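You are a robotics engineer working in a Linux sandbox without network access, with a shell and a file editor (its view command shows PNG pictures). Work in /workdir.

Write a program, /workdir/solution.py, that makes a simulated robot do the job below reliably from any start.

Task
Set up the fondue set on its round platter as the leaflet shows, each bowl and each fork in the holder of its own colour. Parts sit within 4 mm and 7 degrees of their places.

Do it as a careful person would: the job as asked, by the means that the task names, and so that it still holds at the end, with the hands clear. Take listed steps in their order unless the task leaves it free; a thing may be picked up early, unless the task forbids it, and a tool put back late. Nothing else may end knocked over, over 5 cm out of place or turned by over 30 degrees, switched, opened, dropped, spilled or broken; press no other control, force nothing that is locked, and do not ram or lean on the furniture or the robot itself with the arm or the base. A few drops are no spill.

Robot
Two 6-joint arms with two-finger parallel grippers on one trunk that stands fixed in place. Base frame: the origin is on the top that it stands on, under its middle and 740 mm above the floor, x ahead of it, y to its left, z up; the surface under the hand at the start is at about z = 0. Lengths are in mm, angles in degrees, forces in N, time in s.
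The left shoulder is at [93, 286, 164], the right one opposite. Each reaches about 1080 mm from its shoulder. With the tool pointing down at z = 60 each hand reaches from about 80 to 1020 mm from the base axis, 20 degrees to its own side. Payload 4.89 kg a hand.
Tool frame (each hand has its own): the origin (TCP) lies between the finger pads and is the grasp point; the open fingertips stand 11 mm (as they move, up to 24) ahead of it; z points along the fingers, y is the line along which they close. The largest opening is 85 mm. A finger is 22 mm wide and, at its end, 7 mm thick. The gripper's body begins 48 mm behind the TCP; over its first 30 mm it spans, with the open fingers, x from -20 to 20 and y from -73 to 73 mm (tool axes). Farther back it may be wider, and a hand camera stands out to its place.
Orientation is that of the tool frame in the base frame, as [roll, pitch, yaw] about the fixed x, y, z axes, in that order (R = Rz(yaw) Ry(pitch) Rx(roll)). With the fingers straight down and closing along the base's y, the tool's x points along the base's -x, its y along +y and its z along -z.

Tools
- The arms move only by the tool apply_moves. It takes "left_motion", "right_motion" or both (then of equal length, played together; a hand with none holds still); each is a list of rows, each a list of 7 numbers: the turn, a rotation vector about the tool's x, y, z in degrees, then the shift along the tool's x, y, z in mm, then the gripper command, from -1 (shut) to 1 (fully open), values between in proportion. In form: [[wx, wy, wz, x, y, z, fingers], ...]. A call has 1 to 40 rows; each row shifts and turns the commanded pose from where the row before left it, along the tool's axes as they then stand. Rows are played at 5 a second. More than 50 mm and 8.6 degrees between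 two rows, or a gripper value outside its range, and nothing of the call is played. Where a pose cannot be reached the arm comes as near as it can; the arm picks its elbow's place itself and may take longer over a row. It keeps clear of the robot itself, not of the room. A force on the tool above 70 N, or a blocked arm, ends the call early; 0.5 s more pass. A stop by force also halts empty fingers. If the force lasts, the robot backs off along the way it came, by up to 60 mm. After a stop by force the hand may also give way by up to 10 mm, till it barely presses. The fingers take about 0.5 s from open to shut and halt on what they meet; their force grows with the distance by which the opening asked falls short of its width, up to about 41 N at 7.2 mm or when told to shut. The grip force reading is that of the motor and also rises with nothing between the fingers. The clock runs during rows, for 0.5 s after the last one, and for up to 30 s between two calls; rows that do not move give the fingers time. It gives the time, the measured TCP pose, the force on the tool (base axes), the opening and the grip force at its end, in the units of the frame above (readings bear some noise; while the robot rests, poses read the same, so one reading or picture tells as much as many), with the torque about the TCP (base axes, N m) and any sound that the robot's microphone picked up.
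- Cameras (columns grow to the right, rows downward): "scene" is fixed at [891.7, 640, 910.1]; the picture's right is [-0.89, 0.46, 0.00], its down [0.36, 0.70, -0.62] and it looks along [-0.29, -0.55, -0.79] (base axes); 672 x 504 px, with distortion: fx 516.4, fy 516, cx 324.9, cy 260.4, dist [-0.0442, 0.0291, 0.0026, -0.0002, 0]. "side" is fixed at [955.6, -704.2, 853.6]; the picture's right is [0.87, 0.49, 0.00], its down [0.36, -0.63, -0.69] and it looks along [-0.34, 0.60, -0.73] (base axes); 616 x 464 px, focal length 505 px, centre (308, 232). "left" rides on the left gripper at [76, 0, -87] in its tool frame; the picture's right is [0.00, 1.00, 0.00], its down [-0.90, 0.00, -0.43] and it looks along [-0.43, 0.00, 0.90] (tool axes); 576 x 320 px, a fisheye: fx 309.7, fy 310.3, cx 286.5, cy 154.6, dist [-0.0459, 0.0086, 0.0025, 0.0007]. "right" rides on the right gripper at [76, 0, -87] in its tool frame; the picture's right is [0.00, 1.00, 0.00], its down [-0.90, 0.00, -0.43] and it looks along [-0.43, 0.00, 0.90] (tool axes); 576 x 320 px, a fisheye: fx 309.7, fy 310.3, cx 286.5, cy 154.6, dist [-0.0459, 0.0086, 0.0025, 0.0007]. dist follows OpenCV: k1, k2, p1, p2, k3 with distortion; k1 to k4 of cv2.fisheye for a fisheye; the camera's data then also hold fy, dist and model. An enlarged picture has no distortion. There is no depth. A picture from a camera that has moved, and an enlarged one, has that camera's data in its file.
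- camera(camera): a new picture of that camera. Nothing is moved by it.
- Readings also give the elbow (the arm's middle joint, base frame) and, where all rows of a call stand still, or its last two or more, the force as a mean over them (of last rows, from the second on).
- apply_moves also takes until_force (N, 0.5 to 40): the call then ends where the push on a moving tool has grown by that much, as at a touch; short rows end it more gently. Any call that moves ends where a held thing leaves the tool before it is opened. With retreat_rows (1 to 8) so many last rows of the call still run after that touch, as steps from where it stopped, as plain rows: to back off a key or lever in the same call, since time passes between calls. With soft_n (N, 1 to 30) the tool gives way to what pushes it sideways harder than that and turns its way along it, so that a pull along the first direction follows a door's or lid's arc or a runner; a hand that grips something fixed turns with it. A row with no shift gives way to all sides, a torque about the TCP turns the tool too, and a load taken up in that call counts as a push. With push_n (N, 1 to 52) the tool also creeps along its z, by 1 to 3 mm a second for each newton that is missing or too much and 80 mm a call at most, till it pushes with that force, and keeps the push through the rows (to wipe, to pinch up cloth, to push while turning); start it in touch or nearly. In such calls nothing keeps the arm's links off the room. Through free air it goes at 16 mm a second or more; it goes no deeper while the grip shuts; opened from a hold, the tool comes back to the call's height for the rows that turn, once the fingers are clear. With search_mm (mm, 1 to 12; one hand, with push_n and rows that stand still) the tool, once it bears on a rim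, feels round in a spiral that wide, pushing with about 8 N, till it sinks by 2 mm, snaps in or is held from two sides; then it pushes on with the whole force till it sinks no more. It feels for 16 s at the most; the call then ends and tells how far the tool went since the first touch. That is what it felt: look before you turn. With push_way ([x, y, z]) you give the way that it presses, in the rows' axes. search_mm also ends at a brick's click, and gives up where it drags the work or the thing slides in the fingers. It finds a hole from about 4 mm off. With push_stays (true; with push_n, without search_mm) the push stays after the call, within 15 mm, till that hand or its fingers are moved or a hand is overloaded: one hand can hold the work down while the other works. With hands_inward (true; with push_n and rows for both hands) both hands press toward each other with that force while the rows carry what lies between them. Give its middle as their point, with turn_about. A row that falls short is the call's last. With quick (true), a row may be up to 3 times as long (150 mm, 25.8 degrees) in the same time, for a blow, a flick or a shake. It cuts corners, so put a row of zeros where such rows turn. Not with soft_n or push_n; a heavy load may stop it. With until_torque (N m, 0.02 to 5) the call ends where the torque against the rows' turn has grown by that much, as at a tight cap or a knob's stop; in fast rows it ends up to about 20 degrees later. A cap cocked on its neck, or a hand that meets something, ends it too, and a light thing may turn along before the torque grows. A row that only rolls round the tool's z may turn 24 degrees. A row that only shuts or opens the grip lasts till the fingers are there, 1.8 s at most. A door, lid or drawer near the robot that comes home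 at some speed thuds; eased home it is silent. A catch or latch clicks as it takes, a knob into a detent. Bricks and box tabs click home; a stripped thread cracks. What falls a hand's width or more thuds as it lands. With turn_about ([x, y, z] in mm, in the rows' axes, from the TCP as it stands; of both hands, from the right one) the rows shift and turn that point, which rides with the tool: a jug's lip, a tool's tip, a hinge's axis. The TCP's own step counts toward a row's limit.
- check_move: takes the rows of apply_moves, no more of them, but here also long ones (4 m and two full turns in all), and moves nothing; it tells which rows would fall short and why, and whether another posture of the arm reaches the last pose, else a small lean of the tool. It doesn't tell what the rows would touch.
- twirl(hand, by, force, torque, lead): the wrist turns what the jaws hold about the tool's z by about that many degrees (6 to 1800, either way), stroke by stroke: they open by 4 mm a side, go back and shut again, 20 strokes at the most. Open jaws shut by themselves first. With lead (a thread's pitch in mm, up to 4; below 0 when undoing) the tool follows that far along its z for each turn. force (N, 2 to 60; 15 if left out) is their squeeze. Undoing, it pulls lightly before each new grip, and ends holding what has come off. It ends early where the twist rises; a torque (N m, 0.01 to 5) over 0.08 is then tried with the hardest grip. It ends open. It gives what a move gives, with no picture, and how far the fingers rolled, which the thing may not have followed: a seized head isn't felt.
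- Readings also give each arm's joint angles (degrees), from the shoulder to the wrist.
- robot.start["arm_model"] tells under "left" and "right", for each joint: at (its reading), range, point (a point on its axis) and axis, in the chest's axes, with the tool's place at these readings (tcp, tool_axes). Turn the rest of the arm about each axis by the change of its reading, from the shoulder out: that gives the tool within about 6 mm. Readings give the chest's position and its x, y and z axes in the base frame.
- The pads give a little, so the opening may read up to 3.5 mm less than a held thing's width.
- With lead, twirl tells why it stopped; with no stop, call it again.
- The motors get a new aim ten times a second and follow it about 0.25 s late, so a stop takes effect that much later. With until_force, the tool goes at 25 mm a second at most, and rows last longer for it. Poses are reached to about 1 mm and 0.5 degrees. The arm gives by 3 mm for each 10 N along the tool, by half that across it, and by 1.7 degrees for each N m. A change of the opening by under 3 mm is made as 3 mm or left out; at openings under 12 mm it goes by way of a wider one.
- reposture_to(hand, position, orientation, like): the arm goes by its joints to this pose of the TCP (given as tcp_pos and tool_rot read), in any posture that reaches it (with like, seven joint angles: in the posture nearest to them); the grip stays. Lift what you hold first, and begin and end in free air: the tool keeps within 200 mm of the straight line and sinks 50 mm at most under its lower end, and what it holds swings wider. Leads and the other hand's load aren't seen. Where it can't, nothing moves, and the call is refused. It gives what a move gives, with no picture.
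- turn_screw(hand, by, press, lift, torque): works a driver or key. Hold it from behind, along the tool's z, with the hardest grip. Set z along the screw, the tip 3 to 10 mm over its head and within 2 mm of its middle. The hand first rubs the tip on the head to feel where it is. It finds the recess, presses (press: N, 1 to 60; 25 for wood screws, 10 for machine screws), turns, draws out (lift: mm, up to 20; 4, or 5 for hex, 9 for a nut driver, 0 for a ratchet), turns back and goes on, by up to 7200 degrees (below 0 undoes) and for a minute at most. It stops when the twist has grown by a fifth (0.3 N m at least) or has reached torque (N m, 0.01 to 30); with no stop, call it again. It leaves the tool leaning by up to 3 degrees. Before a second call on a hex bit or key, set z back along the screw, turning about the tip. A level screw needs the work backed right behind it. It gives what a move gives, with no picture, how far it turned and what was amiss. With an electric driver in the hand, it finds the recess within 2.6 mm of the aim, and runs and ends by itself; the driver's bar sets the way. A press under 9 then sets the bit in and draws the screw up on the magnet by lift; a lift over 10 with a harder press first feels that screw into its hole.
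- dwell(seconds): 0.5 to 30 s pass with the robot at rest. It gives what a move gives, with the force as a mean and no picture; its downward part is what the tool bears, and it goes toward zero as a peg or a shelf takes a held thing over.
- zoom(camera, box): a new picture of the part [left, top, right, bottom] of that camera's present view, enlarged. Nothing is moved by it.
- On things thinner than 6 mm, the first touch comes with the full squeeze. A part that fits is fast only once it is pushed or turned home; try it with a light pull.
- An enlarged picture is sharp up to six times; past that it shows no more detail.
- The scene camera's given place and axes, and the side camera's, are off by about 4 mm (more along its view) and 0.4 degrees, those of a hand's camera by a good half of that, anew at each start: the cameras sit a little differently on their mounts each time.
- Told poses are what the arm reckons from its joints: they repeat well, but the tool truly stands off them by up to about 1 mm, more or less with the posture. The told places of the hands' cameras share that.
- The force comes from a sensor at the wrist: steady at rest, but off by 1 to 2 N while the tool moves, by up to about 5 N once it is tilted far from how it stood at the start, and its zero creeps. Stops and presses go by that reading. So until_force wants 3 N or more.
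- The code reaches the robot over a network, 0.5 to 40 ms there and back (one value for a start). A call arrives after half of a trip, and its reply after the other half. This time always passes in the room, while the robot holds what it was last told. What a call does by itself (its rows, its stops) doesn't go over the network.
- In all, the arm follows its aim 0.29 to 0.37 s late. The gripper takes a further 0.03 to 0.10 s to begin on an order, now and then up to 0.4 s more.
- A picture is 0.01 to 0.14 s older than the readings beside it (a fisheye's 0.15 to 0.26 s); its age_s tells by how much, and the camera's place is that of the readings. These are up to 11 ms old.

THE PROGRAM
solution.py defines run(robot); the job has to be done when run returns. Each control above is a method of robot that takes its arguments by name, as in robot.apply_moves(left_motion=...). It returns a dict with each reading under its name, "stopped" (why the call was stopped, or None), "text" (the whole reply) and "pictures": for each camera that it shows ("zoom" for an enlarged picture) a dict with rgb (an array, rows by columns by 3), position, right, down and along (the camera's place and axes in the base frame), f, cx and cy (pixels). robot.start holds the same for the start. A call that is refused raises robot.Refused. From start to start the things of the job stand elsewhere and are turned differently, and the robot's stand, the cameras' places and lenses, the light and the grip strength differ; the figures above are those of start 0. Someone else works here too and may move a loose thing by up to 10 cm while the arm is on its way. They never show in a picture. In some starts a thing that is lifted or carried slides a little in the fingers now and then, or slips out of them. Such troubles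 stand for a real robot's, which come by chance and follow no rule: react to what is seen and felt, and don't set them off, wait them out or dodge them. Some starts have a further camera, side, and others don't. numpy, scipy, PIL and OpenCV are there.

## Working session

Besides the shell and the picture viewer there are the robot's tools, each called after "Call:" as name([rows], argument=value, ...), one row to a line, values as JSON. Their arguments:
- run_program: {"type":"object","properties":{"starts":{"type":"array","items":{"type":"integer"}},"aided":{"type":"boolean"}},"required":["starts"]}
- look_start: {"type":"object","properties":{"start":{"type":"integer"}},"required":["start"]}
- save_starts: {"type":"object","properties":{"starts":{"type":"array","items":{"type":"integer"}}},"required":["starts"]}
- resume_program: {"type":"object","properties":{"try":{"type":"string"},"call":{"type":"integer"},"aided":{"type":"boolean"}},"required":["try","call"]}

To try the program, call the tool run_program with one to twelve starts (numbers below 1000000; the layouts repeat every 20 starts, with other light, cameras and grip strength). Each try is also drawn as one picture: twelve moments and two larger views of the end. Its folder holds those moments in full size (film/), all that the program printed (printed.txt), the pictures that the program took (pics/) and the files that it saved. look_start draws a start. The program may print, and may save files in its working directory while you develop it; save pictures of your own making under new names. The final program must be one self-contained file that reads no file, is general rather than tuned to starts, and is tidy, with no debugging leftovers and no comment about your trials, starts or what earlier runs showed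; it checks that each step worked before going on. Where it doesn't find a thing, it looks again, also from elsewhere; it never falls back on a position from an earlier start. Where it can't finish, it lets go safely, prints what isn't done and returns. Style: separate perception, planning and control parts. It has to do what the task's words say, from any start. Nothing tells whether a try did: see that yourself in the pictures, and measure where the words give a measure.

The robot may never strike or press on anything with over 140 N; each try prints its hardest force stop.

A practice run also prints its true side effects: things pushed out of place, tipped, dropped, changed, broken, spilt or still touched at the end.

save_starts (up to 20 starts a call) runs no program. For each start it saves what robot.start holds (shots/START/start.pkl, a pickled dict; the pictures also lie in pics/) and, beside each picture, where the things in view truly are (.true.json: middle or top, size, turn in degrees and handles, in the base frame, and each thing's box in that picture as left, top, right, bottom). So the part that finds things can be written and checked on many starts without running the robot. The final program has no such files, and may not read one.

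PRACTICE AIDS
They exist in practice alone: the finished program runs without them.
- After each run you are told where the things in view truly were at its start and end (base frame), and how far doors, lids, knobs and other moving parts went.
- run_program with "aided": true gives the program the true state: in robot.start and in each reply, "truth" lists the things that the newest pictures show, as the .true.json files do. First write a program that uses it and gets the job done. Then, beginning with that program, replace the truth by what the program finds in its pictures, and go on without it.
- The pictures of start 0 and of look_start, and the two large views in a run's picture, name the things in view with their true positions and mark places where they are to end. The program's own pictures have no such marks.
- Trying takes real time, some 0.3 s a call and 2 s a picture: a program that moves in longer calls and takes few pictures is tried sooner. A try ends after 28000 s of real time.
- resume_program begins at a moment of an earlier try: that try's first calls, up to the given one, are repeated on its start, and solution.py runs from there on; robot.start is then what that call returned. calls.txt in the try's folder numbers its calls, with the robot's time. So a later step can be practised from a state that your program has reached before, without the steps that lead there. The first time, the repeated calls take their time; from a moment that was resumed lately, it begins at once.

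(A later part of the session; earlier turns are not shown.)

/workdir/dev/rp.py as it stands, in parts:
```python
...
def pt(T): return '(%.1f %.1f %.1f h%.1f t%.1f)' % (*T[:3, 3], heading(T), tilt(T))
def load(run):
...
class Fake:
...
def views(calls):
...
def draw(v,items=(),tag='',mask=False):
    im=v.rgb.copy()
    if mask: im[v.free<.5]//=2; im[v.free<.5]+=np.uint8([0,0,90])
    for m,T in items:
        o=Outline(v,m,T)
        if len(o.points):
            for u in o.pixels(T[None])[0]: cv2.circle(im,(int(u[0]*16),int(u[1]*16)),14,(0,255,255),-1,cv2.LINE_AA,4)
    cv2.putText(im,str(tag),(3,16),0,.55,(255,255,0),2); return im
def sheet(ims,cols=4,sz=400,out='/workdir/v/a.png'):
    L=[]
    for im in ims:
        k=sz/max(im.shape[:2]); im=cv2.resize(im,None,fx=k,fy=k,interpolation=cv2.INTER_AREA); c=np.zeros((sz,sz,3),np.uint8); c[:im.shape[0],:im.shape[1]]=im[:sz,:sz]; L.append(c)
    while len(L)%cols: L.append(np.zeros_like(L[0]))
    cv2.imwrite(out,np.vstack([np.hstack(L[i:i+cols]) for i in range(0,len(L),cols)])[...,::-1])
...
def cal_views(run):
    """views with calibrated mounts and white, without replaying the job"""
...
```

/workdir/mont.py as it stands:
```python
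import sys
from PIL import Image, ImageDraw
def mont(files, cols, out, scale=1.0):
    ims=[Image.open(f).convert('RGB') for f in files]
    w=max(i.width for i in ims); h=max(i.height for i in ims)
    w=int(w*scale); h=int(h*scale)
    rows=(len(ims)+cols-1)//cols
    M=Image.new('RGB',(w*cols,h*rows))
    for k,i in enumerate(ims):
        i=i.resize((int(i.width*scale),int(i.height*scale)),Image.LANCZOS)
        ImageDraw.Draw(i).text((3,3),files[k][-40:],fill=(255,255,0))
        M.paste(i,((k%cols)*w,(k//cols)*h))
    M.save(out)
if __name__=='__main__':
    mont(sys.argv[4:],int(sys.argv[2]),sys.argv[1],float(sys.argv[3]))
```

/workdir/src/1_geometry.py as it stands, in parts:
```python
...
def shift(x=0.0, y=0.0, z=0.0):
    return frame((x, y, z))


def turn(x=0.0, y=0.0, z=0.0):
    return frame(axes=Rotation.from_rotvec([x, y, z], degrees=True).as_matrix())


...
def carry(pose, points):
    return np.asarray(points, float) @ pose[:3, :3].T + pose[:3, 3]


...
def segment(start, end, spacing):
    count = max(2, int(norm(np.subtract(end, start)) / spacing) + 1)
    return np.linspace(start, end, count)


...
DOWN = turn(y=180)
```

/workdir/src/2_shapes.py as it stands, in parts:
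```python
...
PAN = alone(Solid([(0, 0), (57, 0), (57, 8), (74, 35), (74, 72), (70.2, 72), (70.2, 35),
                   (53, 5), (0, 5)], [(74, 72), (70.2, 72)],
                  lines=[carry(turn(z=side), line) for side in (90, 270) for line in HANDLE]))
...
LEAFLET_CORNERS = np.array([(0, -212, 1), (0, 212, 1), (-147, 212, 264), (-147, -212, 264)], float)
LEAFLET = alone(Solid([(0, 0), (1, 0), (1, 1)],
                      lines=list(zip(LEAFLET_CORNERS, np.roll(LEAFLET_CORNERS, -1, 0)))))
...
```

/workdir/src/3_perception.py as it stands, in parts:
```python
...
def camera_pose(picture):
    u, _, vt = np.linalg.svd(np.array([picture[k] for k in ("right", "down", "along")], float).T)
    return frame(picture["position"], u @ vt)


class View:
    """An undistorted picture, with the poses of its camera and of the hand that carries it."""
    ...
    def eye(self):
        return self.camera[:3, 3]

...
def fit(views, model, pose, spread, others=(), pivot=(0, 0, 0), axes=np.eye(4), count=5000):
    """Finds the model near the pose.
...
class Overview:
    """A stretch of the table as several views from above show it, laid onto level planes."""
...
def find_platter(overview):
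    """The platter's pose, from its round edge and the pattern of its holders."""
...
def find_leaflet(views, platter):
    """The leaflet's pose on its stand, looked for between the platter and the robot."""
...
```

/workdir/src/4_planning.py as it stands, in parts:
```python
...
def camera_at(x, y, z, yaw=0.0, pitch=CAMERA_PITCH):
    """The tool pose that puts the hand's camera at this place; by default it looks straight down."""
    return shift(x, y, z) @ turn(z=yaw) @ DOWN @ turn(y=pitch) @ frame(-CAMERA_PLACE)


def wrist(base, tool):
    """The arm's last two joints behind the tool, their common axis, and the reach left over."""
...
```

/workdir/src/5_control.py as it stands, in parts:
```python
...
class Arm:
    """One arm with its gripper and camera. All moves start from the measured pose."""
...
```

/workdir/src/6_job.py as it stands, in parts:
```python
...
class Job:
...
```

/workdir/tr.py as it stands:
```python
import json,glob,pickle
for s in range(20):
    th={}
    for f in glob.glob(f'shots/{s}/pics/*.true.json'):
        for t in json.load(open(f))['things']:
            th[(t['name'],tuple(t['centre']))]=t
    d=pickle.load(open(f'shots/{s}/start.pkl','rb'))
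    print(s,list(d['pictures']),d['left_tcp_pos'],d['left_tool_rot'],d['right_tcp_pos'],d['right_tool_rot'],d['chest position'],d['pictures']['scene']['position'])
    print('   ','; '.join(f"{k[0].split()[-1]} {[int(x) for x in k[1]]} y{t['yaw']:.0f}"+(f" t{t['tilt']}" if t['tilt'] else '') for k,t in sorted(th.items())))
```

View /workdir/runs/013_start3/film.png

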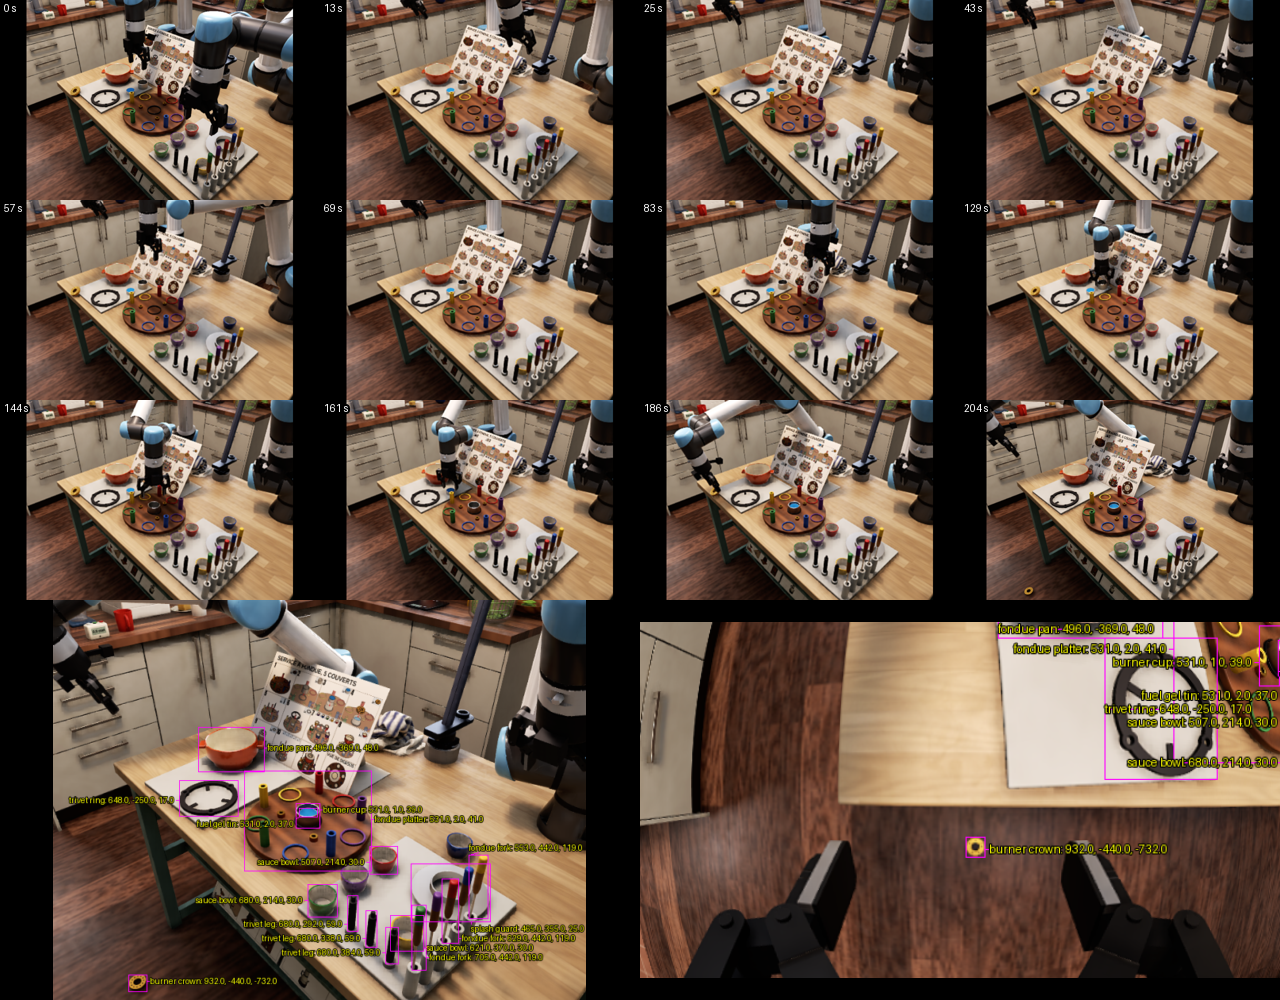

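```bash
cd /workdir && cat > /tmp/a.py <<'E'
exec(open('dev/rp.py').read())
C=load('013_start3')
m=C[0][2]['arm_model']['right']
for k,v in m.items(): print(k,v)
for i in range(94,110):
    n,kw,r=C[i]
    if n=='apply_moves': print(i,r['right_tcp_pos'],r['right_tool_rot'],r['right_joint angles'],r['right_elbow'],str(r['stopped'])[:40])
V=views(C); ks=list(V); S=[V[k] for k in ks[:12]]
pl=find_platter(Overview(S)); lf=find_leaflet(S,pl); print(carry(lf.pose,LEAFLET_CORNERS),lf.score)
E
python3 /tmp/a.py; python3 tr.py | grep -o 'crown [^;]*' | tr '\n' ';'
```

```text
at [21.66, 14.19, 0.0, 88.69, 102.89, 89.96, 21.67]
range [[-170.0, 170.0], [-95.0, 112.0], [0.0, 0.0], [2.0, 164.0], [-66.0, 273.0], [-170.0, 170.0], [-175.0, 175.0]]
point [[60.0, -420.0, 0.0], [9.1, -291.7, 0.0], [9.1, -291.7, 0.0], [154.2, -375.0, 412.1], [509.4, -234.0, 324.7], [462.5, -115.9, 324.7], [555.4, -78.9, 224.7]]
axis [[0.0, 0.0, 1.0], [-0.3692, 0.9294, 0.0], [0.0, 0.0, 0.0], [-0.3692, 0.9294, 0.0], [0.3692, -0.9294, 0.0], [-0.9294, -0.3692, -0.0001], [-0.0002, 0.0007, -1.0]]
slides [False, False, False, False, False, False, False]
tcp [555.4, -78.8, 82.6]
tool_axes [[-1.0, 0.0001, 0.0002], [0.0001, 1.0, 0.0007], [-0.0002, 0.0007, -1.0]]
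94 [531.8, -0.2, 127.5] [179.7, -0.2, -134.5] [29.3, 23.8, 0.0, 94.0, 117.4, 89.7, -16.2] [206.1, -330.0, 553.1] None
97 [764.6, -321.4, 107.6] [-178.2, -15.7, -179.8] [-2.1, 43.4, 0.0, 62.2, 90.0, 92.4, -2.2] [351.9, -423.1, 473.0] None
99 [749.0, -409.8, 74.4] [-177.9, -16.1, 179.6] [-8.8, 42.0, 0.0, 70.0, 96.3, 94.4, -8.1] [342.0, -456.0, 480.1] None
101 [766.6, -472.6, 106.7] [-179.5, -23.1, -179.7] [-13.2, 48.1, 0.0, 53.9, 79.5, 95.7, -12.4] [370.1, -484.9, 448.1] stopped in row 8 (right hand): the arm w
102 [766.9, -472.5, 108.7] [-179.4, -22.8, -179.8] [-13.2, 47.9, 0.0, 54.0, 79.6, 95.7, -12.4] [368.1, -485.0, 448.9] None
103 [766.6, -472.5, 156.6] [-179.5, -22.9, -179.8] [-13.2, 46.6, 0.0, 49.1, 73.4, 95.7, -12.4] [361.9, -483.9, 456.0] None
104 [770.8, -484.6, 156.0] [-179.6, -24.3, -179.6] [-13.9, 48.8, 0.0, 45.4, 70.5, 96.2, -13.1] [371.9, -490.1, 444.0] stopped in row 5 (right hand): the arm w
105 [771.1, -484.0, 158.5] [-179.5, -24.1, -179.6] [-13.8, 48.5, 0.0, 45.5, 70.7, 96.2, -13.1] [371.0, -489.0, 446.0] None
106 [771.0, -483.7, 207.0] [-179.5, -24.0, -179.6] [-13.8, 48.4, 0.0, 38.7, 63.7, 96.2, -13.1] [370.0, -489.1, 445.9] None
107 [772.1, -488.2, 202.7] [-179.7, -24.8, -179.6] [-14.1, 49.4, 0.0, 37.4, 62.8, 96.3, -13.2] [374.9, -492.2, 441.0] stopped in row 6 (right hand): the arm w
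108 [771.9, -487.8, 204.6] [-179.7, -24.7, -179.6] [-14.1, 49.2, 0.0, 37.5, 62.7, 96.3, -13.2] [373.9, -491.0, 441.9] None
109 [771.5, -487.3, 235.1] [-179.5, -24.2, -179.6] [-14.0, 49.4, 0.0, 32.7, 58.7, 96.3, -13.2] [375.1, -490.9, 441.1] stopped in row 4 (right hand): the arm w
[[ 361.83 -427.77    1.  ]
 [ 361.67   -3.77    1.  ]
 [ 214.67   -3.82  264.  ]
 [ 214.83 -427.82  264.  ]] 0.5192379497420725
crown [677, -428, 20] y150;crown [675, -410, 20] y90;crown [695, -376, 20] y-96;crown [732, -412, 17] y-89 t27;crown [713, -415, 20] y-41;crown [724, -419, 17] y-45 t23;crown [674, -471, 14] y-101 t16;crown [729, -435, 18] y-14 t28;crown [718, -459, 16] y120 t20;crown [656, -466, 15] y39 t19;crown [722, -437, 17] y-85 t24;crown [727, -457, 15] y-89 t20;crown [706, -450, 18] y31 t28;crown [669, -465, 15] y-24 t19;crown [729, -386, 15] y-104 t19;crown [697, -389, 20] y113;crown [695, -399, 20] y-125;crown [728, -397, 16] y-45 t20;crown [692, -427, 20] y-148;crown [727, -386, 16] y-135 t21;
```

```bash
cd /workdir && cat > /tmp/a.py <<'E'
exec(open('dev/rp.py').read())
for run in('013_start0','013_start3'):
    C=load(run)
    V=views(C); ks=list(V); S=[V[k] for k in ks[:12]]
    pl=find_platter(Overview(S)); lf=find_leaflet(S,pl); Q=carry(lf.pose,LEAFLET_CORNERS); print(Q.ravel(),lf.score)
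    E=segment(Q[2],Q[3],3)
    for i,(n,kw,r) in enumerate(C):
        if n!='apply_moves': continue
        for h,sg in(('right',-1),('left',1)):
            if h+'_motion' in kw:
                e=np.array(r[h+'_elbow']); j=r[h+'_joint angles']; a=np.radians(j[0]*(1 if h=='right' else 1))
                b=np.array(C[0][2]['arm_model'][h]['point'][0]); s=b+[sg*138*np.sin(a),-sg*138*np.cos(a),164]
                d=(e-s)/norm(e-s); t=np.clip((E-s)@d,0,425); D=norm(E-s-t[:,None]*d,axis=1).min()
                if D<62: print(i,h,r[h+'_tcp_pos'],j[:2],round(norm(e-s)),round(D))
    if run=='013_start0':
        for a in (186,358):
            W=[V[k] for k in ks if a<=k<=a+12]; f=fit(W,LEAFLET,lf.pose,(20,20,0,0,0,5)); print(a,len(W),pt(lf.pose),pt(f.pose),f.score)
E
python3 /tmp/a.py; ls runs/013_start3/film; python3 mont.py v/a.png 2 1 $(ls runs/013_start3/film/* | tail -4)
```

```text
[ 363.25 -426.86    1.    362.02   -2.86    1.    215.02   -3.29  264.    216.25 -427.29  264.  ] 0.45237877724381786
186 6 (362.6 -214.9 -0.0 h0.2 t0.0) (362.2 -215.0 -0.0 h0.1 t0.0) 0.516682543263242
358 6 (362.6 -214.9 -0.0 h0.2 t0.0) (362.6 -214.9 -0.0 h0.1 t0.0) 0.5048448594438063
[ 361.83 -427.77    1.    361.67   -3.77    1.    214.67   -3.82  264.    214.83 -427.82  264.  ] 0.5192379497420725
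97 right [764.6, -321.4, 107.6] [-2.1, 43.4] 445 42
99 right [749.0, -409.8, 74.4] [-8.8, 42.0] 445 39
101 right [766.6, -472.6, 106.7] [-13.2, 48.1] 445 18
102 right [766.9, -472.5, 108.7] [-13.2, 47.9] 444 19
103 right [766.6, -472.5, 156.6] [-13.2, 46.6] 445 23
104 right [770.8, -484.6, 156.0] [-13.9, 48.8] 445 16
105 right [771.1, -484.0, 158.5] [-13.8, 48.5] 445 17
106 right [771.0, -483.7, 207.0] [-13.8, 48.4] 444 17
107 right [772.1, -488.2, 202.7] [-14.1, 49.4] 445 14
108 right [771.9, -487.8, 204.6] [-14.1, 49.2] 445 14
109 right [771.5, -487.3, 235.1] [-14.0, 49.4] 445 14
00_0s.png
01_13s.png
02_25s.png
03_43s.png
04_57s.png
05_69s.png
06_83s.png
07_129s.png
08_144s.png
09_161s.png
10_186s.png
11_204s.png
```

View /workdir/v/a.png

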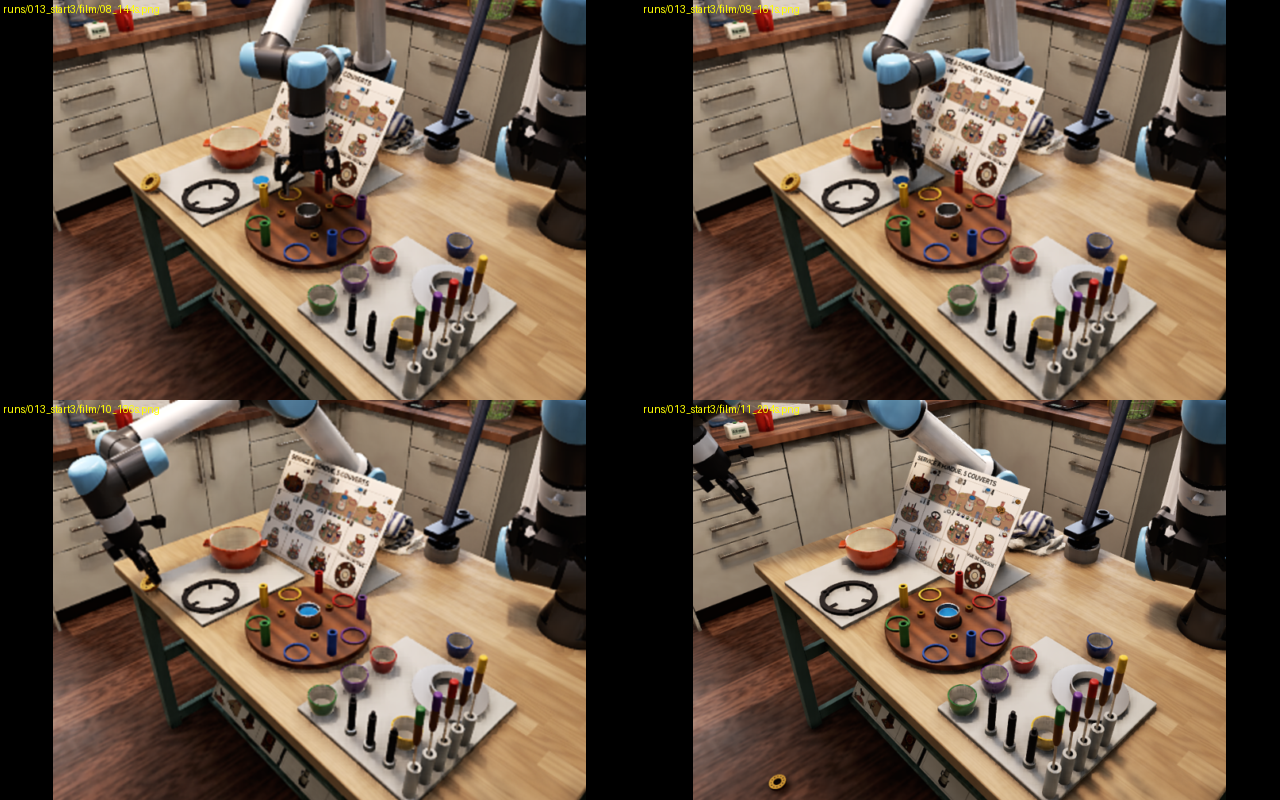

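```bash
cd /workdir && cat > /tmp/a.py <<'E'
exec(open('dev/rp.py').read())
def upper(base,tool):
    centre,joint,across,_=wrist(base,tool)
    ahead=np.cross(across*np.sign(base[1]),[0,0,1])
    r,h=(joint[:2]-base)@ahead[:2],joint[2]-164; D=np.hypot(r,h)
    el=np.arctan2(h,r)+np.arccos(np.clip((425**2+D*D-392**2)/(2*425*D),-1,1))
    s=np.r_[base,164]-138*across
    return s,np.cos(el)*ahead+[0,0,np.sin(el)],90-np.degrees(el)
def clear(base,tool,E):
    s,d,j=upper(base,tool); t=np.clip((E-s)@d,0,425); return norm(E-s-t[:,None]*d,axis=1).min(),j
B={'left':np.array([60,420.]),'right':np.array([60,-420.])}
C=load('013_start3'); E=segment((214.7,-4,264),(214.8,-428,264),3)
for i in (94,97,99,101):
    a=Arm(Fake(C),'right'); a.reading=C[i][2]; print(i,C[i][2]['right_joint angles'][:2],upper(a.base,a.pose)[0],clear(a.base,a.pose,E))
for x,y,p in Job.SURVEY: print(x,y,p,clear(B['right'],camera_at(x,-y,470,pitch=p),E))
for X in (529,578):
  for tool in [camera_at(X-40,0,420,pitch=18)]+[shift(X,0,260)@turn(z=yaw)@DOWN@shift(50,a) for yaw,a in ((-90,0),(0,-90),(0,90),(90,0))]: print(X,np.round(clear(B['right'],tool,E)),np.round(clear(B['left'],tool,E)))
for s in range(20):
    d=pickle.load(open(f'shots/{s}/start.pkl','rb')); p=dict(d['pictures']['scene'])
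    K=np.array([[p['f'],0,p['cx']],[0,p.get('fy',p['f']),p['cy']],[0,0,1]]); K2=K.copy(); K2[1,1]=p['f']
    p['rgb']=cv2.undistort(np.asarray(p['rgb']),K,np.array(p.get('dist',[0]*5),float),None,K2)
    v=View(p,camera_pose(p),np.eye(4)); f=max((fit([v],LEAFLET,shift(x,y),(30,40,0,0,0,8)) for x in (350,400) for y in(-215,)),key=lambda f:f.score)
    print(s,pt(f.pose),round(f.score,2),d['arm_model']['right']['point'][0],d['chest position'],d['right_tcp_pos'],d['right_tool_rot'])
E
python3 /tmp/a.py
```

```text
94 [29.3, 23.8] [  -7.77 -299.79  164.  ] (np.float64(171.8408757027052), np.float64(23.809995249937103))
97 [-2.1, 43.4] [  64.77 -282.08  164.  ] (np.float64(40.32543314740617), np.float64(43.40060054857216))
99 [-8.8, 42.0] [  80.92 -283.59  164.  ] (np.float64(33.4793261896174), np.float64(42.019042247802176))
101 [-13.2, 48.1] [  91.28 -285.59  164.  ] (np.float64(10.372180659484794), np.float64(48.02804579158404))
520 410 20 (np.float64(103.5843158904133), np.float64(11.58033167003451))
400 410 25 (np.float64(124.6925416342369), np.float64(-3.570386725074002))
400 150 25 (np.float64(179.84135365753522), np.float64(6.425627416089753))
520 150 20 (np.float64(140.22480484623023), np.float64(20.43762012908094))
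630 150 12 (np.float64(93.46129339712202), np.float64(34.8974840461989))
630 410 12 (np.float64(75.51170633717668), np.float64(25.26258906032122))
529 [156.  27.] [301.  27.]
529 [186.  22.] [341.  13.]
529 [203.   5.] [335.  22.]
529 [201.  22.] [357.   5.]
529 [188.  13.] [325.  22.]
578 [130.  33.] [278.  33.]
578 [166.  28.] [324.  19.]
578 [187.  10.] [313.  26.]
578 [182.  26.] [342.  10.]
578 [171.  19.] [303.  28.]
0 (360.6 -221.4 0.0 h-0.1 t0.0) 0.48 [60.0, -420.0, 0.0] [-0.0, 0.1, 164.1] [547.3, -122.9, 309.8] [179.9, 0.0, -180.0]
1 (345.3 -219.3 0.0 h-0.9 t0.0) 0.39 [60.0, -420.0, 0.0] [-0.0, 0.1, 164.0] [547.5, -121.7, 283.5] [179.9, 0.1, 180.0]
2 (359.0 -194.2 0.0 h1.5 t0.0) 0.58 [60.0, -420.0, 0.0] [0.1, 0.1, 164.1] [571.7, -174.9, 314.7] [-180.0, 0.0, -180.0]
3 (353.4 -215.0 0.0 h0.1 t0.0) 0.3 [60.0, -420.0, 0.0] [-0.1, -0.3, 163.9] [555.3, -78.7, 246.7] [180.0, 0.0, -180.0]
4 (347.0 -239.8 -0.0 h-0.7 t0.0) 0.51 [60.0, -420.0, 0.0] [0.1, -0.0, 164.0] [548.7, -118.4, 352.9] [-180.0, 0.1, 180.0]
5 (355.0 -209.2 0.0 h-0.1 t0.0) 0.4 [60.0, -420.0, 0.0] [0.1, 0.0, 163.9] [546.7, -126.4, 311.8] [180.0, 0.1, -180.0]
6 (358.2 -254.5 0.0 h0.0 t0.0) 0.48 [60.0, -420.0, 0.0] [-0.1, -0.1, 164.0] [537.4, -161.3, 317.3] [179.9, 0.0, -180.0]
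7 (358.0 -211.2 0.0 h-1.5 t0.0) 0.39 [60.0, -420.0, 0.0] [-0.1, -0.0, 163.9] [550.8, -107.1, 287.3] [179.9, 0.0, 179.9]
8 (363.4 -207.2 0.0 h-0.1 t0.0) 0.51 [60.0, -420.0, 0.0] [0.0, 0.0, 163.9] [637.2, -102.5, 250.6] [-180.0, 0.0, -180.0]
9 (368.4 -217.6 -0.0 h-0.2 t0.0) 0.34 [60.0, -420.0, 0.0] [0.1, 0.1, 164.1] [529.8, -184.5, 326.2] [-180.0, 0.0, 180.0]
10 (363.8 -225.6 0.0 h-1.6 t0.0) 0.47 [60.0, -420.0, 0.0] [0.1, -0.2, 163.8] [532.3, -176.1, 315.4] [179.9, 0.0, 180.0]
11 (341.0 -199.6 -0.0 h0.9 t0.0) 0.36 [60.0, -420.0, 0.0] [0.0, 0.0, 164.1] [551.7, -101.6, 290.4] [179.9, 0.0, -180.0]
12 (356.3 -209.4 0.0 h-0.8 t0.0) 0.35 [60.0, -420.0, 0.0] [0.0, -0.0, 163.9] [551.4, -103.2, 279.2] [179.9, 0.0, -180.0]
13 (359.2 -210.6 0.0 h-0.4 t0.0) 0.5 [60.0, -420.0, 0.0] [-0.0, 0.0, 163.9] [660.4, -192.2, 262.7] [180.0, 0.0, -180.0]
14 (361.1 -201.8 0.0 h0.0 t0.0) 0.3 [60.0, -420.0, 0.0] [-0.0, -0.1, 164.2] [546.8, -125.8, 257.7] [-180.0, 0.0, 180.0]
15 (357.4 -220.6 0.0 h-0.5 t0.0) 0.37 [60.0, -420.0, 0.0] [0.0, 0.1, 164.0] [530.0, -183.0, 353.6] [180.0, 0.0, -179.8]
16 (349.1 -220.8 0.0 h0.1 t0.0) 0.48 [60.0, -420.0, 0.0] [0.1, 0.0, 164.2] [632.2, -187.9, 281.3] [180.0, 0.0, 180.0]
17 (342.3 -219.6 0.0 h-1.3 t0.0) 0.45 [60.0, -420.0, 0.0] [-0.1, 0.1, 164.0] [545.8, -128.8, 308.5] [179.9, 0.1, 180.0]
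18 (331.7 -211.4 0.0 h0.1 t0.0) 0.39 [60.0, -420.0, 0.0] [-0.2, -0.1, 163.8] [523.5, -202.5, 248.3] [179.9, 0.0, 180.0]
19 (362.7 -213.1 -0.0 h-0.2 t0.0) 0.46 [60.0, -420.0, 0.0] [0.1, 0.0, 164.0] [551.0, -107.1, 271.4] [179.9, 0.1, -180.0]
```

```bash
cd /workdir && cat > /tmp/a.py <<'E'
exec(open('dev/rp.py').read())
V,P,C=cal_views('013_start0'); ks=list(V)
T=shift(476.4,-365.3,12)@turn(z=45)
sheet([draw(V[k],[(PAN,T)],k) for k in ks[6:8]+[351,353]],2,600)
E
python3 /tmp/a.py
```

```text
(no output)
```

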